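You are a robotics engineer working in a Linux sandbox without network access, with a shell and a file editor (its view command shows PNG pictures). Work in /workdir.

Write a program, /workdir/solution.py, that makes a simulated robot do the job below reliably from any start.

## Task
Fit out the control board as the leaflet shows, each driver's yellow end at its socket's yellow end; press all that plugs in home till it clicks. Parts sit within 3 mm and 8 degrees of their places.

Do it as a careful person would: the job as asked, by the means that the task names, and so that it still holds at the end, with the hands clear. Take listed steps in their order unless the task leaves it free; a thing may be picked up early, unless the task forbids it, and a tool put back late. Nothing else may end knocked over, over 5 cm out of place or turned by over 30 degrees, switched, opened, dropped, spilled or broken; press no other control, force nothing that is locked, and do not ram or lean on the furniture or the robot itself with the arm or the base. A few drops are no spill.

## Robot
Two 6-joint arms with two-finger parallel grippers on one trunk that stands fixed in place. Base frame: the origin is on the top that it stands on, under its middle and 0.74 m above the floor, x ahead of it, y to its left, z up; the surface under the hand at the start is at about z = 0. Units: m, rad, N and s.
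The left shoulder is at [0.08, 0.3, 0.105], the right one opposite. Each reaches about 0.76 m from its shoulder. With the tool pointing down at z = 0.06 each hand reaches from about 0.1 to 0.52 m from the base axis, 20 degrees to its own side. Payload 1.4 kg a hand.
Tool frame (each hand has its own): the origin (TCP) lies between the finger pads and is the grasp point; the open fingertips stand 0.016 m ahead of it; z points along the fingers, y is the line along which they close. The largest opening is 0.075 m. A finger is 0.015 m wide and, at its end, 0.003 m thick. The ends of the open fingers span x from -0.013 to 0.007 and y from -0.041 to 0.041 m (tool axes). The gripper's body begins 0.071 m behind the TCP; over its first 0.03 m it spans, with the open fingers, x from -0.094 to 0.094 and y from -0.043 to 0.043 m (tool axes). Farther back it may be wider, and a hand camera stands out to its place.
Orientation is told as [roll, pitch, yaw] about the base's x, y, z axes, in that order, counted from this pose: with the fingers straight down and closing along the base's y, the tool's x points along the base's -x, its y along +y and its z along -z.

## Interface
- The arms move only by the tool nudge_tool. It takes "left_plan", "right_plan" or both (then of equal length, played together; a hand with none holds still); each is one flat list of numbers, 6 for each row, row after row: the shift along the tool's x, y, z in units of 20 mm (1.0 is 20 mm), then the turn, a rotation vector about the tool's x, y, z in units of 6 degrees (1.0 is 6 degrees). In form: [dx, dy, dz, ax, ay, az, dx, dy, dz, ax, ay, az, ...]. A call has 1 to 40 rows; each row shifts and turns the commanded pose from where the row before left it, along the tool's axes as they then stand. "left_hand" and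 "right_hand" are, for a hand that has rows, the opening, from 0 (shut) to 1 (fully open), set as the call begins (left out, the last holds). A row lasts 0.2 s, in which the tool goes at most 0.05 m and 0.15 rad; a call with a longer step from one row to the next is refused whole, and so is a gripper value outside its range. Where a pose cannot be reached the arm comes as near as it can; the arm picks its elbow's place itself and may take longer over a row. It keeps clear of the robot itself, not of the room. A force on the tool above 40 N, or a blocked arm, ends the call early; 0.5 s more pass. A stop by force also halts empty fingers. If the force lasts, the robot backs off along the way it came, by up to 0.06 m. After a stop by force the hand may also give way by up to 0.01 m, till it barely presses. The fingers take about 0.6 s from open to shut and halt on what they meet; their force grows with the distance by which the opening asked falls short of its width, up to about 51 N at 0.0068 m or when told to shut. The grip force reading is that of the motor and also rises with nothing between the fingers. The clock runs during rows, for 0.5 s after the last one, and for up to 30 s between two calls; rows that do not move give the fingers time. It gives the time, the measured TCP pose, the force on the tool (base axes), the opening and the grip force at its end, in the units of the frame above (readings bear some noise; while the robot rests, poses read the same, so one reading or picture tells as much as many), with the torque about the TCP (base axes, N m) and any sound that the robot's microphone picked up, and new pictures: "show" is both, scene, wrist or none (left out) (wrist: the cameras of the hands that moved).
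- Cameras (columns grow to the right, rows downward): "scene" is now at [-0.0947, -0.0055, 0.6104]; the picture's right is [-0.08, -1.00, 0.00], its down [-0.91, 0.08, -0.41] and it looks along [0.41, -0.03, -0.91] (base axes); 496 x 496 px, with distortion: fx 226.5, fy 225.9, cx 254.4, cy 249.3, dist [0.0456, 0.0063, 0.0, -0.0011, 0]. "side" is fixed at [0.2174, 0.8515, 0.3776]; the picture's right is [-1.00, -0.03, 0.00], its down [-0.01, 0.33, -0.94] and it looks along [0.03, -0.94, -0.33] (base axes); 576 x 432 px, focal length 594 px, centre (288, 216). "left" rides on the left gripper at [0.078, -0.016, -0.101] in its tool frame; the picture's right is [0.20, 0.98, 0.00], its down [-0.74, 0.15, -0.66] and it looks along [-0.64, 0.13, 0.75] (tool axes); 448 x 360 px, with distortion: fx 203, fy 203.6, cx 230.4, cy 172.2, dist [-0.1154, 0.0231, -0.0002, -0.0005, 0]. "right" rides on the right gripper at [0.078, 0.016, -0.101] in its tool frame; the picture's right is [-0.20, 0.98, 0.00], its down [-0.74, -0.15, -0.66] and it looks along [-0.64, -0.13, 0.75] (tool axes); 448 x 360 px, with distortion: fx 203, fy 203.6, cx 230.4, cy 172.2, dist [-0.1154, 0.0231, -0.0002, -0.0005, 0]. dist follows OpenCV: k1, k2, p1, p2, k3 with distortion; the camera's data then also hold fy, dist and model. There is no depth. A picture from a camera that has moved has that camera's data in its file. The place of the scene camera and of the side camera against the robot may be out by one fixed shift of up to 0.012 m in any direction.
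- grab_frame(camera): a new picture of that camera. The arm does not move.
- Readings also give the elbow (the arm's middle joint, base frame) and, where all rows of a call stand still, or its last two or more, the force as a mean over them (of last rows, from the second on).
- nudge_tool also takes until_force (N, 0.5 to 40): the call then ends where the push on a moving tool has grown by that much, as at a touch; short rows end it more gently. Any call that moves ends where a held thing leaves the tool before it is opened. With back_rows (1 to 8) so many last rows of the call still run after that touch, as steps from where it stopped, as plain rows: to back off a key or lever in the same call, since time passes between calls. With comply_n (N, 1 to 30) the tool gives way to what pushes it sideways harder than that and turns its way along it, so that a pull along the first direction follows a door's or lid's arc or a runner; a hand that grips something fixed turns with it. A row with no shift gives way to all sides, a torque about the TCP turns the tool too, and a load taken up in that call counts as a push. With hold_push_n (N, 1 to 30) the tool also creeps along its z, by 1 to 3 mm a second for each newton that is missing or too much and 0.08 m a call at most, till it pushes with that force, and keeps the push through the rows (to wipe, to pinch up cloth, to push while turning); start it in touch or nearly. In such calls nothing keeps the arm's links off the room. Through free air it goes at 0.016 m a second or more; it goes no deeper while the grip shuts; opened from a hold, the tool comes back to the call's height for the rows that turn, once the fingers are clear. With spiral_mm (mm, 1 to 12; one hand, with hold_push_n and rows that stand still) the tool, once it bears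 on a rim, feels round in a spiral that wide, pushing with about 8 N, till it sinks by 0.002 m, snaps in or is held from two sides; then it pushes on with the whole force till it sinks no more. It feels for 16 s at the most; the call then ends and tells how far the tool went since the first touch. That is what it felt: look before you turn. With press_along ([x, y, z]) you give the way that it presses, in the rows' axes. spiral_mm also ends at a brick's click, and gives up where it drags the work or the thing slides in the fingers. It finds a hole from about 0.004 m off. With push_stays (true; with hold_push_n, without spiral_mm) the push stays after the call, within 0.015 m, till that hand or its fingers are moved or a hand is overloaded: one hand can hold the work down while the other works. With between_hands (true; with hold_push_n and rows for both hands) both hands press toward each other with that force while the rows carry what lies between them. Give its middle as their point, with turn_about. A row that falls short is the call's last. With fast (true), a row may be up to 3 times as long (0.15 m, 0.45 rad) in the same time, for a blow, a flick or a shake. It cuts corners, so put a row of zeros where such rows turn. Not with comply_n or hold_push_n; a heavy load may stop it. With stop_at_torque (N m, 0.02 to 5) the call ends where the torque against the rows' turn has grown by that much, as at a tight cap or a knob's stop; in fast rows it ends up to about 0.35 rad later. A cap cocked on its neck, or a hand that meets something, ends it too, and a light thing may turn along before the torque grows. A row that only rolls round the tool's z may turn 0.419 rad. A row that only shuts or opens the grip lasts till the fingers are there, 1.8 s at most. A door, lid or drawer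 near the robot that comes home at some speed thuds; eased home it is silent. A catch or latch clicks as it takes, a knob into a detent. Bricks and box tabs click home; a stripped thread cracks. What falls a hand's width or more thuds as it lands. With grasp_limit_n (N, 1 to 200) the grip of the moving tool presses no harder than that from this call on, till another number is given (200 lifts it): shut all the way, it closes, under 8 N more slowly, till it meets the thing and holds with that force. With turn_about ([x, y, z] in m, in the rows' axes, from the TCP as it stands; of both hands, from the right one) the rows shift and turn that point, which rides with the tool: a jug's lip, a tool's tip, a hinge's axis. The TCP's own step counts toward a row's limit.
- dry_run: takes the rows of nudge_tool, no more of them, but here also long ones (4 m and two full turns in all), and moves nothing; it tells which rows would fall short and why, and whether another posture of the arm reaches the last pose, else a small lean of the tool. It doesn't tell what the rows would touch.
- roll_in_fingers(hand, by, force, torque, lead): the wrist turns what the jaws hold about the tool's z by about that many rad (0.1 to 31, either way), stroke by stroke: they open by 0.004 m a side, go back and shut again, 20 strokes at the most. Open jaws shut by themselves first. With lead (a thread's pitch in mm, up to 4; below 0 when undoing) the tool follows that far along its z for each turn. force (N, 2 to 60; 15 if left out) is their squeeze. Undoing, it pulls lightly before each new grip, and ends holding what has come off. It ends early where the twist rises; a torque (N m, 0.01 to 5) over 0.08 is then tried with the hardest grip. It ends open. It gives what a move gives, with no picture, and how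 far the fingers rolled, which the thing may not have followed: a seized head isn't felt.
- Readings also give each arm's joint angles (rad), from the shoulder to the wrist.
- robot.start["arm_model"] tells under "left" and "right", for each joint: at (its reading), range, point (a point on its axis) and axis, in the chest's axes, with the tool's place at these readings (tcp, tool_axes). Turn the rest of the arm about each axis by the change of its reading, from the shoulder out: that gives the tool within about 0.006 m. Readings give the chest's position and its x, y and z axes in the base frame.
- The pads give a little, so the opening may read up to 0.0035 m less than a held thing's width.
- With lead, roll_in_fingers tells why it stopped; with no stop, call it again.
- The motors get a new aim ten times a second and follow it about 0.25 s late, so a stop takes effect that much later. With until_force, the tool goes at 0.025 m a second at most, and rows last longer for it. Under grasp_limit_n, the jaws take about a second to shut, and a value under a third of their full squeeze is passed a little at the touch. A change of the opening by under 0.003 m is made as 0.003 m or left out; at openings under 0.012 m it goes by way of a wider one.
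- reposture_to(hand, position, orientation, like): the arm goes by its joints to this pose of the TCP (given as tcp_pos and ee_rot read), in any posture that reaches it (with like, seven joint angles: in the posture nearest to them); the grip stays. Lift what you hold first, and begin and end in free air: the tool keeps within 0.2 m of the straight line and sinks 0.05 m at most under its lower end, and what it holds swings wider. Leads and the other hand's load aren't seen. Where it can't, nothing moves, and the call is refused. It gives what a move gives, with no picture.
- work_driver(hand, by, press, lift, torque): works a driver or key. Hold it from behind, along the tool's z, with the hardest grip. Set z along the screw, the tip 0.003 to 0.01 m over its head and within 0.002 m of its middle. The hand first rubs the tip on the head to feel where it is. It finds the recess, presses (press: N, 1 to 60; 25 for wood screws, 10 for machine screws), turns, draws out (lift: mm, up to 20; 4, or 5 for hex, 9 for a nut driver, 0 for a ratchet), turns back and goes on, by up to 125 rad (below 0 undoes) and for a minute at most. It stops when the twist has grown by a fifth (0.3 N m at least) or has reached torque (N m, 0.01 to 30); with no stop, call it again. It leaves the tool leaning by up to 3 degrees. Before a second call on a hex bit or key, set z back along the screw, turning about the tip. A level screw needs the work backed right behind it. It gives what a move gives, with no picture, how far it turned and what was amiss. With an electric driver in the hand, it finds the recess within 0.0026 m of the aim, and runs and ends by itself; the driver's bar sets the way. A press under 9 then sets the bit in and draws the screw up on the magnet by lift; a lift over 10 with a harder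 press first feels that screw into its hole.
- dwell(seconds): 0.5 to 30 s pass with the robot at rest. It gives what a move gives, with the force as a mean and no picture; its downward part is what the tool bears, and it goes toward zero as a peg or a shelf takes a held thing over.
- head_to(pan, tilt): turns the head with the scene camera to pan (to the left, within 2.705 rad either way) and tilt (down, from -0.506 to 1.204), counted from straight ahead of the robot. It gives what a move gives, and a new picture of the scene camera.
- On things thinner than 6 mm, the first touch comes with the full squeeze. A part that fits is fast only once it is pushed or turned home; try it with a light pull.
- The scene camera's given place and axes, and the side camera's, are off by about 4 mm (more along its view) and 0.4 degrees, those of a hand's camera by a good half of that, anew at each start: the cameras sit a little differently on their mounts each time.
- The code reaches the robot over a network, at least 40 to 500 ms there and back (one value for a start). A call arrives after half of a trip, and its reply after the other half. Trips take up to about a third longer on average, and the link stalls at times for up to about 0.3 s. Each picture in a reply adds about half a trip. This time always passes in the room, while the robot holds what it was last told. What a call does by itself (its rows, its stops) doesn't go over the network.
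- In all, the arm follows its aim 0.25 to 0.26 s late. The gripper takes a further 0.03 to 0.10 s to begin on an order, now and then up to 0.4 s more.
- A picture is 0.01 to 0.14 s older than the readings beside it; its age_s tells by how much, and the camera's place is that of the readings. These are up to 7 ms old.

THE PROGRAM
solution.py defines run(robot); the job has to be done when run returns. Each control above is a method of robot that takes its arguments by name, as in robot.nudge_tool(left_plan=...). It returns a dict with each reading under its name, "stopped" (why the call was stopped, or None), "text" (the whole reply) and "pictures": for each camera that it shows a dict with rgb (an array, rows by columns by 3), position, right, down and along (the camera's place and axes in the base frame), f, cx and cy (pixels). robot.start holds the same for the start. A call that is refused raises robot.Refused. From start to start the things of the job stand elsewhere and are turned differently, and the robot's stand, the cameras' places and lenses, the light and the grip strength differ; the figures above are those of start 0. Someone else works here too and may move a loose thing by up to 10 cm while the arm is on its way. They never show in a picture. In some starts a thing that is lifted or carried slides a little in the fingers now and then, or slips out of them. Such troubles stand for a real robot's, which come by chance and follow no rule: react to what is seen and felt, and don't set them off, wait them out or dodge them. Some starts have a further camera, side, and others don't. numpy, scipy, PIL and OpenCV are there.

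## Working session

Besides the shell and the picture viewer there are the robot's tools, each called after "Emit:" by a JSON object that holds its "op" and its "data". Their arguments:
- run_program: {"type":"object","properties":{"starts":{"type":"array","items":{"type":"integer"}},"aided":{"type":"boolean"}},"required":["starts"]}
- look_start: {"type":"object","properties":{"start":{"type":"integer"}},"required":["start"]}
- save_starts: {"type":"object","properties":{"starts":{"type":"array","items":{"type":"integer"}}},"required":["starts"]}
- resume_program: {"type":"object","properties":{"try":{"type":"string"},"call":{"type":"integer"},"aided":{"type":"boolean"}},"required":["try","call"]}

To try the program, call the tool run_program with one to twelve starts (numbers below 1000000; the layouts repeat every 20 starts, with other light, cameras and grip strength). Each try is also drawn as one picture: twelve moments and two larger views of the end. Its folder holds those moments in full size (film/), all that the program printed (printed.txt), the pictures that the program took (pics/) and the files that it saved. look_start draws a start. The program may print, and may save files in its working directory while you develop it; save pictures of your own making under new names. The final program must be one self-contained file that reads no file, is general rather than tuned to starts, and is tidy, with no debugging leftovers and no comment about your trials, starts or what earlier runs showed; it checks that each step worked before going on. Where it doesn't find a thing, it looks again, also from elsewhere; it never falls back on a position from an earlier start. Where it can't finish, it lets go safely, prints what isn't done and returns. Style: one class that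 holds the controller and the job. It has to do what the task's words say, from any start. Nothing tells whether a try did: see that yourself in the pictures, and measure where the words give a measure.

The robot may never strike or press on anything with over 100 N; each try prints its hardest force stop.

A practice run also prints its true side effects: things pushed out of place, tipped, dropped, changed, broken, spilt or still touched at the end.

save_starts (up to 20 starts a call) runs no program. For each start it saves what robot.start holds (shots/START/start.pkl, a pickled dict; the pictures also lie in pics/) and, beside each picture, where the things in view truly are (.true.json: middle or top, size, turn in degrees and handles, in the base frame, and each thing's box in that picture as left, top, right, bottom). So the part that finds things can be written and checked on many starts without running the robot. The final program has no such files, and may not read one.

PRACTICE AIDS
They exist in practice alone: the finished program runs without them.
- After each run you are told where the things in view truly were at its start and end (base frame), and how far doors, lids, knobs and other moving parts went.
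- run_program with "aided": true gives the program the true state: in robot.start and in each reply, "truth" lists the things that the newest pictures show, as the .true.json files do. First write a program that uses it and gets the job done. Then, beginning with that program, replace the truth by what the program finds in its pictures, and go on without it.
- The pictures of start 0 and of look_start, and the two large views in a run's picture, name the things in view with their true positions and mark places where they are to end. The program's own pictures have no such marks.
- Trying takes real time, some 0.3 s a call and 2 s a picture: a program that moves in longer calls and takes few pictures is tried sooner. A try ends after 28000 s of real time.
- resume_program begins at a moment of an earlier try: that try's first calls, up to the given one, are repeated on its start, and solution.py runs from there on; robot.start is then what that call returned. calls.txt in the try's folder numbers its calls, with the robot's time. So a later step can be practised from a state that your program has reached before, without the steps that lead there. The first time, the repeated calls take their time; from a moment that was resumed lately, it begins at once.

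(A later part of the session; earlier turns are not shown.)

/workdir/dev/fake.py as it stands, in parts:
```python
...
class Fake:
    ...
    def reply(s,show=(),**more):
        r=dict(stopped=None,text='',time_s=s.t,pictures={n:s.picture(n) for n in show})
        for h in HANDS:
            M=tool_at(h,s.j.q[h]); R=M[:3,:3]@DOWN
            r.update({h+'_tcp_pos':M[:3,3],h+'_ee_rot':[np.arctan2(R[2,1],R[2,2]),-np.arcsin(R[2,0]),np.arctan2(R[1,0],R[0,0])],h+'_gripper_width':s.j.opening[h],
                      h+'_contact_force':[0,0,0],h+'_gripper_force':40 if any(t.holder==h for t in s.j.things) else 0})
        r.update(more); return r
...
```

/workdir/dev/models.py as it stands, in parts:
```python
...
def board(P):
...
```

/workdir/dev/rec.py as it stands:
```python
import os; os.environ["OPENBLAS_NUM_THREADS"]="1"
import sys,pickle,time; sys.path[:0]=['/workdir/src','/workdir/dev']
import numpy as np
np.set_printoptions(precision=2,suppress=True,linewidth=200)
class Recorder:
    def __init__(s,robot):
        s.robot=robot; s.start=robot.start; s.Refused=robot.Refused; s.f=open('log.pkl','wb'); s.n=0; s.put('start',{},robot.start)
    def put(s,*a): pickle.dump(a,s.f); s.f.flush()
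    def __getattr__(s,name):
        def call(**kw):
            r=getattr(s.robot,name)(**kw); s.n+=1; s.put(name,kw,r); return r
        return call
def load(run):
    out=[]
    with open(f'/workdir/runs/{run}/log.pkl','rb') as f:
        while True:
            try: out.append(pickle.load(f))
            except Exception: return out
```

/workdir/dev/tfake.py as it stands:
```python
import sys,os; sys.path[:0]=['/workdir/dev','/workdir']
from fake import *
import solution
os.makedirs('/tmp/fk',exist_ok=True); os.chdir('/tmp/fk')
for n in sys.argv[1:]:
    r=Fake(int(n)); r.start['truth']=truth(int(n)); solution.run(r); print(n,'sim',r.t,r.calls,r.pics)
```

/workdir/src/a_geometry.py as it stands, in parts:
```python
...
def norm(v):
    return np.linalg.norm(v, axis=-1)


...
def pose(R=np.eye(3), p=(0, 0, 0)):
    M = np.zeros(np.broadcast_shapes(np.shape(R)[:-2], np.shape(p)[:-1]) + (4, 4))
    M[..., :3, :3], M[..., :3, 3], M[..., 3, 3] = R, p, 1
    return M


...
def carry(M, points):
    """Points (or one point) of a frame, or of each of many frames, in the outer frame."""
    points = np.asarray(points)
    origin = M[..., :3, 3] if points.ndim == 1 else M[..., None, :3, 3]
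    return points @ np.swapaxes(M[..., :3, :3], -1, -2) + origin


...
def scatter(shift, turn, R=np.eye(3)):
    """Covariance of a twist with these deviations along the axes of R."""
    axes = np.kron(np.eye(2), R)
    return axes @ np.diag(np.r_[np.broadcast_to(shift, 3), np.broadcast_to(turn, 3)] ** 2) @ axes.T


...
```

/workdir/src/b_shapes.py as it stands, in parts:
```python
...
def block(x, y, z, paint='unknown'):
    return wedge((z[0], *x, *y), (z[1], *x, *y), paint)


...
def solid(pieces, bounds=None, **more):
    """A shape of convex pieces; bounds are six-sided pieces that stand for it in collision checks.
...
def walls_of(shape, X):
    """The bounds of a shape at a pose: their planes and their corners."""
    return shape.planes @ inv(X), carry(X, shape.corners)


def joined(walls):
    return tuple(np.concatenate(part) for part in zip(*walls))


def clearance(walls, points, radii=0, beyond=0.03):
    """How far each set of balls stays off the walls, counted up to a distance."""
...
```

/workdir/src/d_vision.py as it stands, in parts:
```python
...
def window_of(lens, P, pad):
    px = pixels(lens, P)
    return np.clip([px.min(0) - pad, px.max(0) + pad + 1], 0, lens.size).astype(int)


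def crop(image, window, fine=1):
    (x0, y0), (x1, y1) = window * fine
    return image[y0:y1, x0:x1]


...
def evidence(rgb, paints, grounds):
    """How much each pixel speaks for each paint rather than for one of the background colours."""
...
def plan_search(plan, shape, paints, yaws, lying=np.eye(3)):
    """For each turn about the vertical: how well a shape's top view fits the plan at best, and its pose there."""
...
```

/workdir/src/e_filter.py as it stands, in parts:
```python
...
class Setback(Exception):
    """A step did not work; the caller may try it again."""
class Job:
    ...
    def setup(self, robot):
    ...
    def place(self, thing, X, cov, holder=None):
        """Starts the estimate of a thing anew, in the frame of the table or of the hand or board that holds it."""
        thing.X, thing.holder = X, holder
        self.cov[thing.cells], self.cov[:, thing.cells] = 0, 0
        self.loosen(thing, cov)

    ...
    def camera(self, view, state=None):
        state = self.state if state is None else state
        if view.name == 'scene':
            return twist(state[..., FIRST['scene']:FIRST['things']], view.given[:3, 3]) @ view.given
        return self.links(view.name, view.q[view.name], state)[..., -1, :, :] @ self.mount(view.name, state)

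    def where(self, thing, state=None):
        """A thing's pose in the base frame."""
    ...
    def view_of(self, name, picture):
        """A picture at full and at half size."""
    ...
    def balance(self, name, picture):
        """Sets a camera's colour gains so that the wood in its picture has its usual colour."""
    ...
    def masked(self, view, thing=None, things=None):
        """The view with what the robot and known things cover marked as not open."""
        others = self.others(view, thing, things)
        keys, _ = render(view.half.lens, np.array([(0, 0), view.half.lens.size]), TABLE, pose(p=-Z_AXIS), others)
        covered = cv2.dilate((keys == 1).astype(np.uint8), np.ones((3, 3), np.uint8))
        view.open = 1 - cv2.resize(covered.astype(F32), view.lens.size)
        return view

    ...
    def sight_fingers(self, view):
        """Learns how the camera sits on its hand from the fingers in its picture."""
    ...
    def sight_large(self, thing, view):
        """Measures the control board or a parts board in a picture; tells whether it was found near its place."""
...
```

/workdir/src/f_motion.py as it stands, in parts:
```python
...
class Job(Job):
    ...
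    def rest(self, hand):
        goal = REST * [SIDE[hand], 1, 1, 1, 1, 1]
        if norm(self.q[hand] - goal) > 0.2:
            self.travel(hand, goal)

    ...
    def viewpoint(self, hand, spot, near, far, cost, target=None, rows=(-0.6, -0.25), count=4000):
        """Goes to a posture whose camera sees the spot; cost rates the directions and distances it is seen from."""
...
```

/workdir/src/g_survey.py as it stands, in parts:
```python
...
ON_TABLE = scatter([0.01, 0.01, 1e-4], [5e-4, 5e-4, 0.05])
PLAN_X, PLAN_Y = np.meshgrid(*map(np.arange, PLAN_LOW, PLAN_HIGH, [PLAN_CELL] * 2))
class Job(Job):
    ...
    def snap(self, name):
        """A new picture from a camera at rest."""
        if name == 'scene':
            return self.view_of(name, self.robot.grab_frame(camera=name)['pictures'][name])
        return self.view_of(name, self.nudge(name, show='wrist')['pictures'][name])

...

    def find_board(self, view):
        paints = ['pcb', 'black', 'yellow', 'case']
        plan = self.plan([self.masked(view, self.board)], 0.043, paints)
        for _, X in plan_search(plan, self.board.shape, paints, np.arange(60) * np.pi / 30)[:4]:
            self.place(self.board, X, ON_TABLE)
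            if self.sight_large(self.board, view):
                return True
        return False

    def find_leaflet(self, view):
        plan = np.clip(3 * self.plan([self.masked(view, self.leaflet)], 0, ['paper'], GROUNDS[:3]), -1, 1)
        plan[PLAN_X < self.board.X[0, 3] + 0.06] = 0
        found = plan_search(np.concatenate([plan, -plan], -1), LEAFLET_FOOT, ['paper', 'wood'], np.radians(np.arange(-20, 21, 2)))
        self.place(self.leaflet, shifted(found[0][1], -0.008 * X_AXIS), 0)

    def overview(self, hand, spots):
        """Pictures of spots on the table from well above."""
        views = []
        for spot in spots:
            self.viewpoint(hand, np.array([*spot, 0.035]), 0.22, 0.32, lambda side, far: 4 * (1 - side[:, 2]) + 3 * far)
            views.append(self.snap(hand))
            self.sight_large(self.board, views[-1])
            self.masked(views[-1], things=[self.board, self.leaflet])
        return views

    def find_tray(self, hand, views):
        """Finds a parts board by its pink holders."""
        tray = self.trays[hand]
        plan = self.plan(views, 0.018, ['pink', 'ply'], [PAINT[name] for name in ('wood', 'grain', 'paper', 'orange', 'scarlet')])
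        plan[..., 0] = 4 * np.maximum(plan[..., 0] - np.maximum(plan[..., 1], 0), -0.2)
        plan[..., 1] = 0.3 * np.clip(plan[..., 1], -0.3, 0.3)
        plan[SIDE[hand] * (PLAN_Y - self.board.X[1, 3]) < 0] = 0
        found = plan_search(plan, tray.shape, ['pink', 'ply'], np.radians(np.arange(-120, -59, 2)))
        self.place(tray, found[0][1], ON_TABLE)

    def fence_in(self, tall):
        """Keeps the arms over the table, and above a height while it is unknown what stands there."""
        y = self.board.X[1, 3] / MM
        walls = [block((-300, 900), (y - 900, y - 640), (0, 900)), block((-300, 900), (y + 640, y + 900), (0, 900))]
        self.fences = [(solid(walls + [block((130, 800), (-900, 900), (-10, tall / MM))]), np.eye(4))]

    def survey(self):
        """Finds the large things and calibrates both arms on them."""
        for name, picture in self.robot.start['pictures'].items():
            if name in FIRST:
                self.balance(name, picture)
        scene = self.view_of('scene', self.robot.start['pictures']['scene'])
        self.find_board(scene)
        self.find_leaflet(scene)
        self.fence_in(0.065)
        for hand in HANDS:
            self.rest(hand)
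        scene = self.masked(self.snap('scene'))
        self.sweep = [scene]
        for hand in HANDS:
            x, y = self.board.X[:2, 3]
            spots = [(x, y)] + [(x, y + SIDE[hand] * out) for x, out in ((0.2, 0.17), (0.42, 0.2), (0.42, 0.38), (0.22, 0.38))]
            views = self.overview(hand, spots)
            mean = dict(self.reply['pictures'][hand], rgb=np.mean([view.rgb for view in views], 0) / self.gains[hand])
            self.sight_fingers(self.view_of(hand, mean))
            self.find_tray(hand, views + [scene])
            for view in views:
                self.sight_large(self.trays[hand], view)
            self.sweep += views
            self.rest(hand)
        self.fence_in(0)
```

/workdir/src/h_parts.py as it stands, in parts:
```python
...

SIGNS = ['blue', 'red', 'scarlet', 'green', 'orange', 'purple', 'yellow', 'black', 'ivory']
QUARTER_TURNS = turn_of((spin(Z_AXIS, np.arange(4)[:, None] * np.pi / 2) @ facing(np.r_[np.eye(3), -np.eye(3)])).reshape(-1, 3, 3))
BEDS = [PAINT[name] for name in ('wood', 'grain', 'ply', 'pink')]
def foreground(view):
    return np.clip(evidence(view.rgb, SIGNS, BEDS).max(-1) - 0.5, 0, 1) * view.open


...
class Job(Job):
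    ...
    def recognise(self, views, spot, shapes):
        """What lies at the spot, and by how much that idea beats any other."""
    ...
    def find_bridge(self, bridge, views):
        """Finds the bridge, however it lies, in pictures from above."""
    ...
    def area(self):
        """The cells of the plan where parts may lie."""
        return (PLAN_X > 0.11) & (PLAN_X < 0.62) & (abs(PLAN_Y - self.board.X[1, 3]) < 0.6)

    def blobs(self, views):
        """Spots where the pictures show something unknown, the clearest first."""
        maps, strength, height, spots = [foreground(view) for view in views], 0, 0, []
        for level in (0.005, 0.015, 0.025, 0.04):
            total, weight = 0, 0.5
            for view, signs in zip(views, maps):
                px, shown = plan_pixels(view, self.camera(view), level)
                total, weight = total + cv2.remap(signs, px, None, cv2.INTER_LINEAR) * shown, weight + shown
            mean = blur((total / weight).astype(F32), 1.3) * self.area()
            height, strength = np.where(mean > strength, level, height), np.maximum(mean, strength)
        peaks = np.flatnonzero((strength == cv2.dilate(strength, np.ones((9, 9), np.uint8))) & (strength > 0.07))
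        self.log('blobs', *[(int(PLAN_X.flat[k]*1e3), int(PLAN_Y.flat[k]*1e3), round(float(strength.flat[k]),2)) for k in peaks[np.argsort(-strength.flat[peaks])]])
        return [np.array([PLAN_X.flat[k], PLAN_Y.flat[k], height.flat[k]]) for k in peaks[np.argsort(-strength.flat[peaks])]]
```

```bash
cd /workdir; python3 - <<'E'
p='src/g_survey.py'; s=open(p).read()
old=s[s.index("    def find_board("):s.index("    def find_leaflet(")]
new='''    def find_board(self, view):
        """Searches a whole picture for the control board; tells whether it was found."""
        paints, before = ['pcb', 'black', 'yellow', 'case'], self.board.X
        plan = self.plan([self.masked(view, things=[self.leaflet])], 0.043, paints)
        for _, X in plan_search(plan, self.board.shape, paints, np.arange(60) * np.pi / 30)[:4]:
            self.place(self.board, X, ON_TABLE)
            if self.sight_large(self.board, view):
                return True
        self.board.X = before
        return False

    def sight_board(self, view):
        """Measures the control board in a picture aimed at it, and searches for it if it has been moved."""
        if self.sight_large(self.board, view):
            return
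        self.log('board lost')
        if not (self.find_board(self.snap('scene')) and self.sight_large(self.board, view) or self.find_board(view)):
            raise Setback('the control board is not where it was')

'''
s=s.replace(old,new)
old=s[s.index("    def overview("):s.index("    def find_tray(")]
new='''    def from_above(self, hand, spot):
        """A picture of a spot on the table from well above."""
        self.viewpoint(hand, np.array([*spot, 0.035]), 0.22, 0.32, lambda side, far: 4 * (1 - side[:, 2]) + 3 * far)
        return self.snap(hand)

    def overview(self, hand):
        """Pictures that cover a hand's side of the table; the arm is calibrated on the control board meanwhile."""
        views = [self.from_above(hand, self.board.X[:2, 3])]
        self.sight_board(views[0])
        for x, out in ((0.2, 0.17), (0.42, 0.2), (0.42, 0.38), (0.22, 0.38)):
            views.append(self.from_above(hand, (x, self.board.X[1, 3] + SIDE[hand] * out)))
            self.sight_large(self.board, views[-1])
        return [self.masked(view, things=[self.board, self.leaflet]) for view in views]

'''
s=s.replace(old,new)
old=s[s.index("    def survey("):]
new='''    def first_look(self):
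        """Sets the cameras' colours and finds the control board and the leaflet."""
        for name in ('scene', *HANDS):
            self.balance(name, self.robot.start['pictures'][name])
        scene = self.view_of('scene', self.robot.start['pictures']['scene'])
        self.find_board(scene)
        self.find_leaflet(scene)

    def survey(self):
        """Pictures of the whole table, in which the parts boards are found."""
        self.fence_in(0.065)
        for hand in HANDS:
            self.rest(hand)
        sweep = [self.masked(self.snap('scene'), things=[self.board, self.leaflet])]
        for hand in HANDS:
            views = self.overview(hand)
            mean = dict(self.reply['pictures'][hand], rgb=np.mean([view.rgb for view in views], 0) / self.gains[hand])
            self.sight_fingers(self.view_of(hand, mean))
            self.find_tray(hand, views + sweep[:1])
            for view in views:
                self.sight_large(self.trays[hand], view)
            sweep += views
            self.rest(hand)
        self.fence_in(0)
        return sweep
'''
s=s.replace(old,new); open(p,'w').write(s)

p='src/h_parts.py'; s=open(p).read()
s=s.replace("(PLAN_X < 0.62) & (abs(PLAN_Y - self.board.X[1, 3]) < 0.6)","(PLAN_X < 0.6) & (abs(PLAN_Y - self.board.X[1, 3]) < 0.56)")
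old=s[s.index("        peaks = np.flatnonzero("):]
new='''        peaks = np.flatnonzero((strength == cv2.dilate(strength, np.ones((9, 9), np.uint8))) & (strength > 0.06))
        peaks = peaks[np.argsort(-strength.flat[peaks])]
        return [spot for spot in np.c_[PLAN_X.flat[peaks], PLAN_Y.flat[peaks], height.flat[peaks]] if self.vacant(spot)]

    def vacant(self, spot):
        """Whether a spot lies clear of all that is known, the parts boards aside."""
        known = [walls_of(t.shape, self.where(t)) for t in self.things if t.X is not None and t not in self.trays.values()]
        return clearance(joined(known), spot + np.outer([0, 0.008], Z_AXIS)) > 0.008

    def hand_for(self, spot):
        return HANDS[int(spot[1] < 0)]

    def identify(self, spot):
        """Looks at a spot from several sides till it is clear which of the missing parts lies there, and how."""
        hand, views, sides, idea = self.hand_for(spot), [], [], None
        missing = {id(part.shape): part for part in self.parts if part.X is None and part.shape.kind != 'bridge'}

        def cost(side, far):
            if not sides:
                return 1.5 * (1 - side[:, 2]) + 8 * far
            total = 3 * np.maximum((side @ np.array(sides).T).max(1) - 0.55, 0) + 4 * np.maximum(0.5 - side[:, 2], 0) + 8 * far
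            return total - (abs(side @ idea.X[:3, 0]) if idea else 0)

        self.rest(OTHER[hand])
        for _ in range(4):
            sides.append(self.viewpoint(hand, spot, 0.11, 0.19, cost))
            views.append(self.snap(hand))
            for thing in (self.board, self.trays[hand]):
                self.sight_large(thing, views[-1])
            view = self.masked(views[-1], things=[t for t in self.things if t not in self.trays.values()])
            seen = carry(inv(self.camera(view)), spot)
            near = crop(foreground(view), window_of(view.lens, seen[None], 0.022 * view.lens.f / seen[2]))
            if near.sum() * (seen[2] / view.lens.f / MM) ** 2 < 40:
                return
            if len(views) > 1:
                idea = self.recognise(views, spot, [part.shape for part in missing.values()])
                self.log('idea', spot * 1e3, len(views), idea.shape.kind, idea.shape.colour, int(idea.value), int(idea.lead), idea.X[2, :3])
                if idea.value < 50 * len(views):
                    return
                spot = carry(idea.X, idea.shape.middle)
                if idea.lead > 120 and idea.value > 200 * len(views):
                    break
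        if idea.value > 120 * len(views):
            self.place(missing[id(idea.shape)], idea.X, scatter(0.002, 0.06))

    def find_parts(self):
        """Looks over the table for the parts whose place is not known."""
        views, bridge = self.survey(), self.parts[-1]
        if bridge.X is None:
            self.find_bridge(bridge, views)
        known = [t for t in self.things if t not in self.trays.values()]
        spots, fences = self.blobs([self.masked(view, things=known) for view in views])[:24], self.fences
        self.log('spots', len(spots))
        while spots and any(part.X is None for part in self.parts[:-1]):
            spot = spots.pop(0)
            self.fences = fences + [(UNKNOWN_THING, pose(p=other * [1, 1, 0])) for other in spots[:12] if norm(other - spot) > 0.03]
            try:
                self.identify(spot)
            except Setback as trouble:
                self.log('identify', trouble)
            spots = [other for other in spots if self.vacant(other)]
        self.fences = fences
'''
s=s.replace(old,new)
s=s.replace("BEDS = ","UNKNOWN_THING = solid([block((-14, 14), (-14, 14), (0, 45))])\nBEDS = ",1)
open(p,'w').write(s)
E
cat >> dev/rec.py <<'E'
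def logger(j,name='notes.txt'):
    f=open(name,'w')
    def log(*w): print('%.0f'%j.reply.get('time_s',0),getattr(j.robot,'n',0),*[np.round(x,2) if isinstance(x,(float,np.ndarray,np.floating)) else x for x in w],file=f,flush=True)
    j.log=log
def save(j,path):
    d={k:v for k,v in vars(j).items() if k not in('robot','log','lenses')}; d['reply']={k:v for k,v in j.reply.items() if k!='pictures'}
    S=[(t.shape,t.shape.stencils) for t in j.things]
    for sh,_ in S: sh.stencils=None
    pickle.dump(d,open(path,'wb'))
    for sh,st in S: sh.stencils=st
def restore(cls,path,robot=None):
    j=cls(); vars(j).update(pickle.load(open(path,'rb'))); j.robot=robot; j.lenses={}; return j
E
cat > solution.py <<'E'
import sys; sys.path[:0]=['/workdir/dev']
from rec import *
from h_parts import *
def run(robot):
    cv2.setNumThreads(1); robot=Recorder(robot); j=Job(); j.setup(robot); logger(j)
    j.first_look(); j.find_parts()
    for h in HANDS: j.rest(h)
    save(j,f'job_{robot.n}.pkl'); print('missing',[p.name for p in j.parts if p.X is None],'cpu',int(time.process_time()))
E
python3 dev/tfake.py 3; grep -v large /tmp/fk/notes.txt
```

```text
missing [] cpu 102
3 sim 295.4000000000001 130 62
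44 25 bridge [23201, 16716, 7980, 21790, 19517] [ 0.49 -0.2   0.  ] [-0.    0.05  1.  ]
44 25 spots 24
52 29 idea [315. -91.  15.] 2 fuse scarlet 1803 671 [-1.   -0.    0.05]
62 33 idea [ 336. -229.   25.] 2 stick ivory 3479 1201 [0. 1. 0.]
76 38 idea [507. 401.  40.] 2 relay orange 5745 1036 [ 1. -0. -0.]
88 43 idea [ 357. -175.   15.] 2 fuse blue 1902 618 [ 1.   -0.    0.05]
102 48 idea [384. 365.  25.] 2 driver blue 2825 582 [-1.   -0.   -0.05]
112 53 idea [345. -13.   5.] 2 fuse green 1497 472 [ 0.88 -0.    0.48]
123 57 idea [582.  -7.  40.] 2 driver blue 149 138 [ 1.   -0.02  0.  ]
128 59 idea [600.58  14.74  19.43] 3 driver blue 149 117 [-1.   -0.   -0.01]
141 64 idea [345. 443.  25.] 2 driver blue 3325 603 [-1.    0.   -0.05]
150 68 idea [564.  23.  40.] 2 radio purple 147 147 [ 0.   -0.02  1.  ]
156 70 idea [598.38  29.09  13.48] 3 driver blue 149 108 [-1.   -0.01 -0.  ]
167 75 idea [ 507. -205.   15.] 2 driver red 147 0 [-0.99  0.14 -0.09]
172 77 idea [ 507.63 -196.67   38.66] 3 driver blue 82 7 [0.99 0.   0.13]
184 82 idea [276. 554.  15.] 2 driver blue 2751 804 [-1.    0.   -0.05]
193 86 idea [453. 350.  40.] 2 radio purple 1464 914 [-0. -0.  1.]
195 87 identify the right camera cannot see the spot
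202 91 idea [ 531. -229.    5.] 2 driver blue 149 40 [-1. -0. -0.]
206 93 idea [ 536.28 -233.04   35.43] 3 driver blue 140 30 [ 1. -0. -0.]
216 98 idea [444. 491.   5.] 2 driver blue 2809 954 [-1.   -0.   -0.05]
227 102 idea [552.  65.  40.] 2 driver red -951 -951 [-0.73  0.05 -0.68]
250 112 idea [564. 122.  25.] 2 driver red -69 -69 [1.   0.04 0.06]
259 116 idea [564. 218.  40.] 2 driver red 149 20 [ 1. -0. -0.]
265 118 idea [605.93 220.7   23.19] 3 driver red 149 55 [ 0.  1. -0.]
279 124 idea [516.  83.  15.] 2 driver red 149 111 [0.   1.   0.01]
279 124 identify the left camera cannot see the spot
292 130 idea [267. 407.   5.] 2 driver red 1800 359 [ 0. -0. -1.]
```

```bash
cd /workdir; python3 - <<'E'
p='src/h_parts.py'; s=open(p).read()
s=s.replace("SIGNS = ['blue', 'red', 'scarlet', 'green', 'orange', 'purple', 'yellow', 'black', 'ivory']","SIGNS = dict(blue=1, red=1, scarlet=1, green=1, orange=1, purple=1, yellow=1, black=0.5, ivory=0.25)")
s=s.replace("return np.clip(evidence(view.rgb, SIGNS, BEDS).max(-1) - 0.5, 0, 1) * view.open","signs = np.clip(evidence(view.rgb, list(SIGNS), BEDS) - 0.5, 0, 1) * np.array([*SIGNS.values()], F32)\n    return signs.max(-1) * view.open")
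s=s.replace("if idea.value < 50 * len(views):","if idea.value < 90 * len(views):")
s=s.replace("/ MM) ** 2 < 40:","/ MM) ** 2 < 25:").replace("(strength > 0.06)","(strength > 0.05)")
s=s.replace("        while spots and any(","        self.log(np.array(spots)[:, :2].ravel() * 1e3)\n        while spots and any(")
open(p,'w').write(s)
E
```

```text
(no output)
```

Emit:
{"op": "run_program", "data": {"starts": [0,1,2,3,4,5,6,7,8,9]}}

```text
start 0: the program ran to its end; ended at 305 s after 112 calls; force stops 0; side effects: none; picture: runs/012_start0/film.png
truly, at the start (base frame, m): control board middle [0.248, -0.03, 0.03], turned 163.0 degrees; fan bridge middle [0.382, -0.28, 0.029], turned -72.0 degrees; axis driver module middle [0.199, 0.319, 0.017], turned 88.0 degrees; axis driver module middle [0.347, 0.221, 0.017], turned -110.0 degrees; axis driver module middle [0.188, 0.164, 0.017], turned 136.0 degrees; axis driver module middle [0.232, 0.29, 0.017], turned 90.0 degrees; extruder driver module middle [0.35, 0.343, 0.017], turned -101.0 degrees; blade fuse middle [0.222, -0.245, 0.011], turned 73.0 degrees; blade fuse middle [0.296, -0.297, 0.011], turned 169.0 degrees; blade fuse middle [0.228, -0.191, 0.011], turned -109.0 degrees; bed relay middle [0.405, 0.246, 0.023], turned 2.0 degrees; radio card middle [0.348, 0.187, 0.033], turned -95.0 degrees; memory stick middle [0.237, -0.385, 0.02], turned -90.0 degrees; parts board middle [0.295, -0.305, 0.01], turned -90.0 degrees; parts board middle [0.293, 0.248, 0.01], turned -95.0 degrees; leaflet middle [0.565, -0.043, 0.133], turned -91.0 degrees
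truly, at the end (base frame, m): control board middle [0.248, -0.03, 0.03], turned 163.0 degrees; fan bridge middle [0.382, -0.28, 0.029], turned -72.0 degrees; axis driver module middle [0.199, 0.319, 0.017], turned 88.0 degrees; axis driver module middle [0.347, 0.221, 0.017], turned -110.0 degrees; axis driver module middle [0.188, 0.164, 0.017], turned 136.0 degrees; axis driver module middle [0.232, 0.29, 0.017], turned 90.0 degrees; extruder driver module middle [0.35, 0.343, 0.017], turned -101.0 degrees; blade fuse middle [0.222, -0.245, 0.011], turned 73.0 degrees; blade fuse middle [0.296, -0.297, 0.011], turned 169.0 degrees; blade fuse middle [0.228, -0.191, 0.011], turned -109.0 degrees; bed relay middle [0.405, 0.246, 0.023], turned 2.0 degrees; radio card middle [0.348, 0.187, 0.033], turned -95.0 degrees; memory stick middle [0.237, -0.385, 0.02], turned -90.0 degrees; parts board middle [0.295, -0.305, 0.01], turned -90.0 degrees; parts board middle [0.293, 0.248, 0.01], turned -95.0 degrees
missing ['stick'] cpu 71

start 1: the program ran to its end; ended at 289 s after 109 calls; force stops 0; side effects: none; picture: runs/012_start1/film.png
truly, at the start (base frame, m): control board middle [0.366, -0.05, 0.03], turned 10.0 degrees; fan bridge middle [0.517, -0.367, 0.025], turned -51.0 degrees; axis driver module middle [0.248, 0.265, 0.011], turned -176.0 degrees; axis driver module middle [0.519, 0.347, 0.011], turned 53.0 degrees; axis driver module middle [0.362, 0.16, 0.017], turned 169.0 degrees; axis driver module middle [0.468, 0.123, 0.008], turned -74.0 degrees; extruder driver module middle [0.552, 0.167, 0.012], turned 4.0 degrees; blade fuse middle [0.374, -0.261, 0.011], turned -104.0 degrees; blade fuse middle [0.356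, -0.421, 0.011], turned -20.0 degrees; blade fuse middle [0.29, -0.202, 0.011], turned -179.0 degrees; bed relay middle [0.482, 0.25, 0.023], turned 22.0 degrees; radio card middle [0.452, 0.204, 0.033], turned -84.0 degrees; memory stick middle [0.337, -0.382, 0.02], turned -89.0 degrees; parts board middle [0.394, -0.302, 0.01], turned -89.0 degrees; parts board middle [0.387, 0.253, 0.01], turned -84.0 degrees; leaflet middle [0.668, -0.016, 0.133], turned -86.0 degrees
truly, at the end (base frame, m): control board middle [0.366, -0.05, 0.03], turned 10.0 degrees; fan bridge middle [0.517, -0.367, 0.025], turned -51.0 degrees; axis driver module middle [0.248, 0.265, 0.011], turned -176.0 degrees; axis driver module middle [0.519, 0.347, 0.011], turned 53.0 degrees; axis driver module middle [0.362, 0.16, 0.017], turned 169.0 degrees; axis driver module middle [0.468, 0.123, 0.008], turned -74.0 degrees; extruder driver module middle [0.552, 0.167, 0.012], turned 4.0 degrees; blade fuse middle [0.374, -0.261, 0.011], turned -104.0 degrees; blade fuse middle [0.356, -0.421, 0.011], turned -20.0 degrees; blade fuse middle [0.29, -0.202, 0.011], turned -179.0 degrees; bed relay middle [0.482, 0.25, 0.023], turned 22.0 degrees; radio card middle [0.452, 0.204, 0.033], turned -84.0 degrees; memory stick middle [0.337, -0.382, 0.02], turned -89.0 degrees; parts board middle [0.394, -0.302, 0.01], turned -89.0 degrees; parts board middle [0.387, 0.253, 0.01], turned -84.0 degrees
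missing ['stick'] cpu 71

start 2: the program ran to its end; ended at 282 s after 111 calls; force stops 0; side effects: none; picture: runs/012_start2/film.png
truly, at the start (base frame, m): control board middle [0.391, 0.031, 0.03], turned 77.0 degrees; fan bridge middle [0.452, -0.371, 0.025], turned -102.0 degrees; axis driver module middle [0.185, 0.349, 0.008], turned -51.0 degrees; axis driver module middle [0.263, 0.254, 0.017], turned 11.0 degrees; axis driver module middle [0.471, 0.364, 0.017], turned -63.0 degrees; axis driver module middle [0.336, 0.238, 0.017], turned 22.0 degrees; extruder driver module middle [0.42, 0.397, 0.017], turned 173.0 degrees; blade fuse middle [0.302, -0.259, 0.011], turned -87.0 degrees; blade fuse middle [0.383, -0.379, 0.011], turned -47.0 degrees; blade fuse middle [0.33, -0.219, 0.011], turned -52.0 degrees; bed relay middle [0.416, 0.213, 0.023], turned -57.0 degrees; radio card middle [0.422, 0.253, 0.033], turned -88.0 degrees; memory stick middle [0.279, -0.346, 0.02], turned -106.0 degrees; parts board middle [0.36, 0.305, 0.01], turned -88.0 degrees; parts board middle [0.357, -0.286, 0.01], turned -106.0 degrees; leaflet middle [0.63, 0.06, 0.133], turned -89.0 degrees
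truly, at the end (base frame, m): control board middle [0.391, 0.031, 0.03], turned 77.0 degrees; fan bridge middle [0.452, -0.371, 0.025], turned -102.0 degrees; axis driver module middle [0.185, 0.349, 0.008], turned -51.0 degrees; axis driver module middle [0.263, 0.254, 0.017], turned 11.0 degrees; axis driver module middle [0.471, 0.364, 0.017], turned -63.0 degrees; axis driver module middle [0.336, 0.238, 0.017], turned 22.0 degrees; extruder driver module middle [0.42, 0.397, 0.017], turned 173.0 degrees; blade fuse middle [0.302, -0.259, 0.011], turned -87.0 degrees; blade fuse middle [0.383, -0.379, 0.011], turned -47.0 degrees; blade fuse middle [0.33, -0.219, 0.011], turned -52.0 degrees; bed relay middle [0.416, 0.213, 0.023], turned -57.0 degrees; radio card middle [0.422, 0.253, 0.033], turned -88.0 degrees; memory stick middle [0.279, -0.346, 0.02], turned -106.0 degrees; parts board middle [0.36, 0.305, 0.01], turned -88.0 degrees; parts board middle [0.357, -0.286, 0.01], turned -106.0 degrees; red tape gun middle [0.259, -0.405, -0.186], turned 0.0 degrees
missing ['stick'] cpu 62

start 3: the program ran to its end; ended at 306 s after 109 calls; force stops 0; side effects: none; picture: runs/012_start3/film.png
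truly, at the start (base frame, m): control board middle [0.415, 0.135, 0.03], turned -90.0 degrees; fan bridge middle [0.494, -0.202, 0.025], turned -50.0 degrees; axis driver module middle [0.268, 0.553, 0.008], turned 19.0 degrees; axis driver module middle [0.45, 0.487, 0.017], turned -142.0 degrees; axis driver module middle [0.342, 0.435, 0.017], turned 60.0 degrees; axis driver module middle [0.381, 0.357, 0.017], turned 67.0 degrees; extruder driver module middle [0.262, 0.403, 0.011], turned 179.0 degrees; blade fuse middle [0.346, -0.021, 0.006], turned 90.0 degrees; blade fuse middle [0.356, -0.182, 0.011], turned 7.0 degrees; blade fuse middle [0.319, -0.098, 0.011], turned 139.0 degrees; bed relay middle [0.507, 0.403, 0.023], turned 2.0 degrees; radio card middle [0.449, 0.345, 0.033], turned -94.0 degrees; memory stick middle [0.337, -0.235, 0.02], turned -90.0 degrees; parts board middle [0.395, -0.155, 0.01], turned -90.0 degrees; parts board middle [0.393, 0.404, 0.01], turned -94.0 degrees
truly, at the end (base frame, m): control board middle [0.415, 0.135, 0.03], turned -90.0 degrees; fan bridge middle [0.494, -0.202, 0.025], turned -50.0 degrees; axis driver module middle [0.268, 0.553, 0.008], turned 19.0 degrees; axis driver module middle [0.45, 0.487, 0.017], turned -142.0 degrees; axis driver module middle [0.342, 0.435, 0.017], turned 60.0 degrees; axis driver module middle [0.381, 0.357, 0.017], turned 67.0 degrees; extruder driver module middle [0.262, 0.403, 0.011], turned 179.0 degrees; blade fuse middle [0.346, -0.021, 0.006], turned 90.0 degrees; blade fuse middle [0.356, -0.182, 0.011], turned 7.0 degrees; blade fuse middle [0.319, -0.098, 0.011], turned 139.0 degrees; bed relay middle [0.507, 0.403, 0.023], turned 2.0 degrees; radio card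 middle [0.449, 0.345, 0.033], turned -94.0 degrees; memory stick middle [0.337, -0.235, 0.02], turned -90.0 degrees; parts board middle [0.393, 0.404, 0.01], turned -94.0 degrees; parts board middle [0.395, -0.155, 0.01], turned -90.0 degrees
missing [] cpu 76

start 4: the program ran to its end; ended at 266 s after 95 calls; force stops 0; side effects: none; picture: runs/012_start4/film.png
truly, at the start (base frame, m): control board middle [0.236, 0.016, 0.03], turned -7.0 degrees; fan bridge middle [0.357, -0.262, 0.029], turned -89.0 degrees; axis driver module middle [0.409, 0.281, 0.017], turned -121.0 degrees; axis driver module middle [0.356, 0.408, 0.017], turned -79.0 degrees; extruder driver module middle [0.348, 0.2, 0.016], turned -76.0 degrees; blade fuse middle [0.176, -0.218, 0.007], turned 171.0 degrees; blade fuse middle [0.427, -0.168, 0.007], turned 0.0 degrees; blade fuse middle [0.275, -0.219, 0.011], turned 176.0 degrees; bed relay middle [0.229, 0.269, 0.023], turned 112.0 degrees; radio card middle [0.36, 0.251, 0.033], turned -88.0 degrees; memory stick middle [0.246, -0.343, 0.02], turned -89.0 degrees; parts board middle [0.298, 0.304, 0.01], turned -88.0 degrees; parts board middle [0.302, -0.263, 0.01], turned -89.0 degrees; leaflet middle [0.574, 0.045, 0.133], turned -90.0 degrees
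truly, at the end (base frame, m): control board middle [0.236, 0.016, 0.03], turned -7.0 degrees; fan bridge middle [0.357, -0.262, 0.029], turned -89.0 degrees; axis driver module middle [0.409, 0.281, 0.017], turned -121.0 degrees; axis driver module middle [0.356, 0.408, 0.017], turned -79.0 degrees; axis driver module middle [0.226, 0.406, 0.017], turned -37.0 degrees; extruder driver module middle [0.348, 0.2, 0.016], turned -76.0 degrees; blade fuse middle [0.176, -0.218, 0.007], turned 171.0 degrees; blade fuse middle [0.427, -0.168, 0.007], turned 0.0 degrees; blade fuse middle [0.275, -0.219, 0.011], turned 176.0 degrees; bed relay middle [0.229, 0.269, 0.023], turned 112.0 degrees; radio card middle [0.36, 0.251, 0.033], turned -88.0 degrees; memory stick middle [0.246, -0.343, 0.02], turned -89.0 degrees; parts board middle [0.298, 0.304, 0.01], turned -88.0 degrees; parts board middle [0.302, -0.263, 0.01], turned -89.0 degrees
missing [] cpu 61

start 5: the program ran to its end; ended at 316 s after 110 calls; force stops 0; side effects: none; picture: runs/012_start5/film.png
truly, at the start (base frame, m): control board middle [0.302, 0.039, 0.03], turned 109.0 degrees; fan bridge middle [0.453, -0.35, 0.02], turned 78.0 degrees; axis driver module middle [0.233, 0.43, 0.011], turned 97.0 degrees; axis driver module middle [0.215, 0.326, 0.01], turned 158.0 degrees; axis driver module middle [0.459, 0.275, 0.017], turned -97.0 degrees; axis driver module middle [0.309, 0.294, 0.017], turned -164.0 degrees; extruder driver module middle [0.242, 0.231, 0.017], turned -60.0 degrees; blade fuse middle [0.342, -0.174, 0.011], turned 105.0 degrees; blade fuse middle [0.236, -0.248, 0.011], turned 11.0 degrees; blade fuse middle [0.244, -0.208, 0.011],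 turned -20.0 degrees; bed relay middle [0.392, 0.387, 0.023], turned 144.0 degrees; radio card middle [0.405, 0.25, 0.033], turned -90.0 degrees; memory stick middle [0.286, -0.343, 0.02], turned -88.0 degrees; parts board middle [0.345, 0.305, 0.01], turned -90.0 degrees; parts board middle [0.341, -0.261, 0.01], turned -88.0 degrees; leaflet middle [0.623, 0.045, 0.133], turned -92.0 degrees
truly, at the end (base frame, m): control board middle [0.302, 0.039, 0.03], turned 109.0 degrees; fan bridge middle [0.453, -0.35, 0.02], turned 78.0 degrees; axis driver module middle [0.233, 0.43, 0.011], turned 97.0 degrees; axis driver module middle [0.215, 0.326, 0.01], turned 158.0 degrees; axis driver module middle [0.459, 0.275, 0.017], turned -97.0 degrees; axis driver module middle [0.309, 0.294, 0.017], turned -164.0 degrees; extruder driver module middle [0.242, 0.231, 0.017], turned -60.0 degrees; blade fuse middle [0.342, -0.174, 0.011], turned 105.0 degrees; blade fuse middle [0.236, -0.248, 0.011], turned 11.0 degrees; blade fuse middle [0.244, -0.208, 0.011], turned -20.0 degrees; bed relay middle [0.392, 0.387, 0.023], turned 144.0 degrees; radio card middle [0.405, 0.25, 0.033], turned -90.0 degrees; memory stick middle [0.286, -0.343, 0.02], turned -88.0 degrees; parts board middle [0.345, 0.305, 0.01], turned -90.0 degrees; parts board middle [0.341, -0.261, 0.01], turned -88.0 degrees
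missing ['stick'] cpu 74

start 6: the program ran to its end; ended at 319 s after 110 calls; force stops 0; side effects: none; picture: runs/012_start6/film.png
truly, at the start (base frame, m): control board middle [0.298, 0.109, 0.03], turned -18.0 degrees; fan bridge middle [0.411, -0.214, 0.025], turned -84.0 degrees; axis driver module middle [0.182, 0.49, 0.011], turned 18.0 degrees; axis driver module middle [0.399, 0.312, 0.017], turned -75.0 degrees; axis driver module middle [0.303, 0.276, 0.017], turned 160.0 degrees; axis driver module middle [0.183, 0.34, 0.017], turned -48.0 degrees; extruder driver module middle [0.267, 0.301, 0.017], turned -85.0 degrees; blade fuse middle [0.161, -0.181, 0.002], turned -129.0 degrees; blade fuse middle [0.269, -0.238, 0.011], turned -115.0 degrees; blade fuse middle [0.298, -0.058, 0.002], turned 41.0 degrees; bed relay middle [0.364, 0.362, 0.023], turned 7.0 degrees; radio card middle [0.355, 0.3, 0.033], turned -90.0 degrees; memory stick middle [0.237, -0.285, 0.02], turned -90.0 degrees; parts board middle [0.295, 0.355, 0.01], turned -90.0 degrees; parts board middle [0.295, -0.205, 0.01], turned -90.0 degrees; leaflet middle [0.568, 0.052, 0.133], turned -92.0 degrees
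truly, at the end (base frame, m): control board middle [0.298, 0.109, 0.03], turned -18.0 degrees; fan bridge middle [0.411, -0.214, 0.025], turned -84.0 degrees; axis driver module middle [0.182, 0.49, 0.011], turned 18.0 degrees; axis driver module middle [0.399, 0.312, 0.017], turned -75.0 degrees; axis driver module middle [0.303, 0.276, 0.017], turned 160.0 degrees; axis driver module middle [0.183, 0.34, 0.017], turned -48.0 degrees; extruder driver module middle [0.267, 0.301, 0.017], turned -85.0 degrees; blade fuse middle [0.161, -0.181, 0.002], turned -129.0 degrees; blade fuse middle [0.269, -0.238, 0.011], turned -115.0 degrees; blade fuse middle [0.298, -0.058, 0.002], turned 41.0 degrees; bed relay middle [0.364, 0.362, 0.023], turned 7.0 degrees; radio card middle [0.355, 0.3, 0.033], turned -90.0 degrees; memory stick middle [0.237, -0.285, 0.02], turned -90.0 degrees; parts board middle [0.295, 0.355, 0.01], turned -90.0 degrees; parts board middle [0.295, -0.205, 0.01], turned -90.0 degrees
missing ['driver', 'stick'] cpu 64

start 7: the program ran to its end; ended at 316 s after 112 calls; force stops 0; side effects: none; picture: runs/012_start7/film.png
truly, at the start (base frame, m): control board middle [0.359, -0.001, 0.03], turned -177.0 degrees; fan bridge middle [0.503, -0.27, 0.025], turned 75.0 degrees; axis driver module middle [0.235, 0.266, 0.008], turned -172.0 degrees; axis driver module middle [0.405, 0.227, 0.017], turned 28.0 degrees; axis driver module middle [0.404, 0.178, 0.017], turned 146.0 degrees; axis driver module middle [0.382, 0.373, 0.011], turned 132.0 degrees; extruder driver module middle [0.282, 0.155, 0.017], turned 37.0 degrees; blade fuse middle [0.307, -0.201, 0.011], turned -121.0 degrees; blade fuse middle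 [0.413, -0.363, 0.011], turned 33.0 degrees; blade fuse middle [0.281, -0.165, 0.002], turned -47.0 degrees; bed relay middle [0.532, 0.251, 0.018], turned 13.0 degrees; radio card middle [0.453, 0.196, 0.033], turned -92.0 degrees; memory stick middle [0.345, -0.384, 0.02], turned -89.0 degrees; parts board middle [0.402, -0.302, 0.01], turned -89.0 degrees; parts board middle [0.395, 0.253, 0.01], turned -92.0 degrees; leaflet middle [0.675, 0.016, 0.133], turned -91.0 degrees
truly, at the end (base frame, m): control board middle [0.359, -0.001, 0.03], turned -177.0 degrees; fan bridge middle [0.503, -0.27, 0.025], turned 75.0 degrees; axis driver module middle [0.227, 0.323, 0.008], turned -170.0 degrees; axis driver module middle [0.405, 0.227, 0.017], turned 28.0 degrees; axis driver module middle [0.404, 0.178, 0.017], turned 146.0 degrees; axis driver module middle [0.382, 0.373, 0.011], turned 132.0 degrees; extruder driver module middle [0.282, 0.155, 0.017], turned 37.0 degrees; blade fuse middle [0.307, -0.201, 0.011], turned -121.0 degrees; blade fuse middle [0.413, -0.363, 0.011], turned 33.0 degrees; blade fuse middle [0.281, -0.165, 0.002], turned -47.0 degrees; bed relay middle [0.532, 0.251, 0.018], turned 13.0 degrees; radio card middle [0.453, 0.196, 0.033], turned -92.0 degrees; memory stick middle [0.345, -0.384, 0.02], turned -89.0 degrees; parts board middle [0.402, -0.302, 0.01], turned -89.0 degrees; parts board middle [0.395, 0.253, 0.01], turned -92.0 degrees
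missing ['driver', 'stick'] cpu 66

start 8: the program ran to its end; ended at 313 s after 116 calls; force stops 0; side effects: none; picture: runs/012_start8/film.png
truly, at the start (base frame, m): control board middle [0.345, 0.036, 0.03], turned -25.0 degrees; fan bridge middle [0.416, -0.289, 0.025], turned 87.0 degrees; axis driver module middle [0.241, 0.411, 0.008], turned -23.0 degrees; axis driver module middle [0.28, 0.19, 0.012], turned -84.0 degrees; axis driver module middle [0.352, 0.229, 0.017], turned 126.0 degrees; axis driver module middle [0.415, 0.236, 0.017], turned -166.0 degrees; extruder driver module middle [0.429, 0.383, 0.017], turned 157.0 degrees; blade fuse middle [0.291, -0.202, 0.011], turned 124.0 degrees; blade fuse middle [0.33, -0.358, 0.011], turned 34.0 degrees; blade fuse middle [0.342, -0.2, 0.011], turned -38.0 degrees; bed relay middle [0.337, 0.399, 0.023], turned 88.0 degrees; radio card middle [0.455, 0.25, 0.033], turned -90.0 degrees; memory stick middle [0.331, -0.325, 0.02], turned -87.0 degrees; parts board middle [0.395, 0.305, 0.01], turned -90.0 degrees; parts board middle [0.385, -0.242, 0.01], turned -87.0 degrees; leaflet middle [0.664, 0.04, 0.133], turned -94.0 degrees
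truly, at the end (base frame, m): control board middle [0.345, 0.036, 0.03], turned -25.0 degrees; fan bridge middle [0.416, -0.289, 0.025], turned 87.0 degrees; axis driver module middle [0.241, 0.411, 0.008], turned -23.0 degrees; axis driver module middle [0.28, 0.19, 0.012], turned -84.0 degrees; axis driver module middle [0.352, 0.229, 0.017], turned 126.0 degrees; axis driver module middle [0.415, 0.236, 0.017], turned -166.0 degrees; extruder driver module middle [0.429, 0.383, 0.017], turned 157.0 degrees; blade fuse middle [0.291, -0.202, 0.011], turned 124.0 degrees; blade fuse middle [0.33, -0.358, 0.011], turned 34.0 degrees; blade fuse middle [0.342, -0.2, 0.011], turned -38.0 degrees; bed relay middle [0.337, 0.399, 0.023], turned 88.0 degrees; radio card middle [0.455, 0.25, 0.033], turned -90.0 degrees; memory stick middle [0.331, -0.325, 0.02], turned -87.0 degrees; parts board middle [0.395, 0.305, 0.01], turned -90.0 degrees; parts board middle [0.385, -0.242, 0.01], turned -87.0 degrees
missing ['stick'] cpu 74

start 9: the program ran to its end; ended at 286 s after 108 calls; force stops 0; side effects: none; picture: runs/012_start9/film.png
truly, at the start (base frame, m): control board middle [0.385, 0.16, 0.03], turned 89.0 degrees; fan bridge middle [0.456, -0.211, 0.019], turned 72.0 degrees; axis driver module middle [0.243, 0.496, 0.017], turned -86.0 degrees; axis driver module middle [0.187, 0.406, 0.008], turned -120.0 degrees; axis driver module middle [0.37, 0.435, 0.017], turned 48.0 degrees; axis driver module middle [0.488, 0.397, 0.011], turned -2.0 degrees; extruder driver module middle [0.449, 0.361, 0.017], turned 18.0 degrees; blade fuse middle [0.298, -0.032, 0.011], turned 102.0 degrees; blade fuse middle [0.216, -0.135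, 0.002], turned 62.0 degrees; blade fuse middle [0.228, -0.08, 0.011], turned 152.0 degrees; bed relay middle [0.377, 0.484, 0.023], turned 13.0 degrees; radio card middle [0.404, 0.355, 0.033], turned -91.0 degrees; memory stick middle [0.293, -0.225, 0.02], turned -88.0 degrees; parts board middle [0.348, -0.143, 0.01], turned -88.0 degrees; parts board middle [0.345, 0.411, 0.01], turned -91.0 degrees
truly, at the end (base frame, m): control board middle [0.385, 0.16, 0.03], turned 89.0 degrees; fan bridge middle [0.456, -0.211, 0.019], turned 72.0 degrees; axis driver module middle [0.243, 0.496, 0.017], turned -86.0 degrees; axis driver module middle [0.187, 0.406, 0.008], turned -120.0 degrees; axis driver module middle [0.37, 0.435, 0.017], turned 48.0 degrees; axis driver module middle [0.488, 0.397, 0.011], turned -2.0 degrees; extruder driver module middle [0.449, 0.361, 0.017], turned 18.0 degrees; blade fuse middle [0.298, -0.032, 0.011], turned 102.0 degrees; blade fuse middle [0.216, -0.135, 0.002], turned 62.0 degrees; blade fuse middle [0.228, -0.08, 0.011], turned 152.0 degrees; bed relay middle [0.377, 0.484, 0.023], turned 13.0 degrees; radio card middle [0.404, 0.355, 0.033], turned -91.0 degrees; memory stick middle [0.293, -0.225, 0.02], turned -88.0 degrees; parts board middle [0.345, 0.411, 0.01], turned -91.0 degrees; parts board middle [0.348, -0.143, 0.01], turned -88.0 degrees; leaflet middle [0.625, 0.22, 0.133], turned -90.0 degrees
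missing ['driver'] cpu 64
```

```bash
cd /workdir; grep -v large runs/012_start6/notes.txt | cut -c1-330; echo; grep -v large runs/012_start0/notes.txt | cut -c1-330 | grep -v "driver\|fuse"; echo;  grep -h "large cont" runs/012_start*/notes.txt | awk '{r=$10/$11; printf "%.1f %s\n", r, substr($13,1,3)}' | sort | uniq -c | sort -k1nr | head -12 | tr '\n' ';'
```

```text
58 25 bridge [30806, 30754, 6226, 29376, 30248] [ 0.41 -0.21  0.  ] [0.02 0.04 1.  ]
58 25 spots 24
58 25 [ 357.  365.  297.  278.  357.  302.  189.  341.  270.  299.  291.  -58.  402.  308.  267. -238.  162. -178.  483.  176.  111. -304.  114. -331.  147.  659.  162.  668.  507.  668.  342.  548.  111.
 -361.  117.  641.  525. -448.  300.  578.  477.  590.  306.  596.  504.  533.  483.  509.]
75 29 idea [357. 365.  25.] 2 relay orange 4402 381 [ 1.   -0.   -0.02]
91 33 idea [297. 278.  15.] 2 driver blue 1736 702 [ 1.   -0.01 -0.05]
104 37 idea [357. 302.  40.] 2 radio purple 1129 1061 [-0. -0.  1.]
118 41 idea [189. 341.  15.] 2 driver blue 1384 419 [ 1.   -0.01 -0.09]
131 45 idea [270. 299.  15.] 2 driver red 1658 604 [ 1.    0.   -0.05]
149 50 idea [291. -58.   5.] 2 fuse green 1134 468 [-1.    0.01  0.04]
165 55 idea [402. 308.  15.] 2 driver blue 1606 1088 [ 1.   -0.01 -0.05]
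182 60 idea [ 267. -238.    5.] 2 fuse blue 1150 561 [ 1.   -0.01  0.05]
198 65 idea [ 162. -178.    5.] 2 fuse scarlet 1348 617 [1.   0.01 0.06]
218 70 idea [483. 176.  40.] 2 driver blue 142 142 [-0.06  1.    0.04]
234 76 idea [ 111. -304.   40.] 2 driver blue 144 62 [ 0.  0. -1.]
240 78 identify the right hand falls short of its goal
275 92 idea [ 111. -361.   40.] 2 driver blue 149 13 [-0.  1.  0.]

48 25 bridge [20915, 12018, 7164, 16346, 10270] [ 0.38 -0.28  0.01] [ 0.01 -0.03  1.  ]
48 25 spots 24
48 25 [ 411.  242.  297. -298.  222. -250.  348.  215.  351.  338.  348.  191.  228. -190.  198.  323.  180.  167.  228.  299.  390. -196.  471.   59.  111. -310.  597.  278.  597.  332.  288.  485.  243.
  230.  483.  416.  465.  386.  492.  380.  465.  350.  465.  368.  483. -151.  582. -313.]
64 29 idea [411. 242.  15.] 2 relay orange 4122 426 [-1.    0.02  0.  ]
135 51 idea [348. 191.  40.] 2 radio purple 468 468 [ 0. -0.  1.]
210 74 idea [ 390. -196.   25.] 2 stick ivory 149 64 [ 0. -1. -0.]
228 79 idea [471.  59.  40.] 2 stick ivory 145 144 [-0.01 -1.    0.05]
242 85 idea [ 111. -310.   40.] 2 stick ivory 122 122 [ 0.05  0.99 -0.13]
294 109 idea [ 483. -151.   40.] 2 stick ivory 5 3 [ 0.86  0.01 -0.5 ]

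     10 0.9 0.7;      9 0.8 0.7;      9 0.9 0.9;      8 1.0 0.7;      6 0.8 0.8;      5 0.7 0.7;      5 0.7 0.8;      5 0.9 0.8;      4 0.2 0.9;      4 0.5 0.9;      4 0.7 0.9;      4 0.8 0.6;
```

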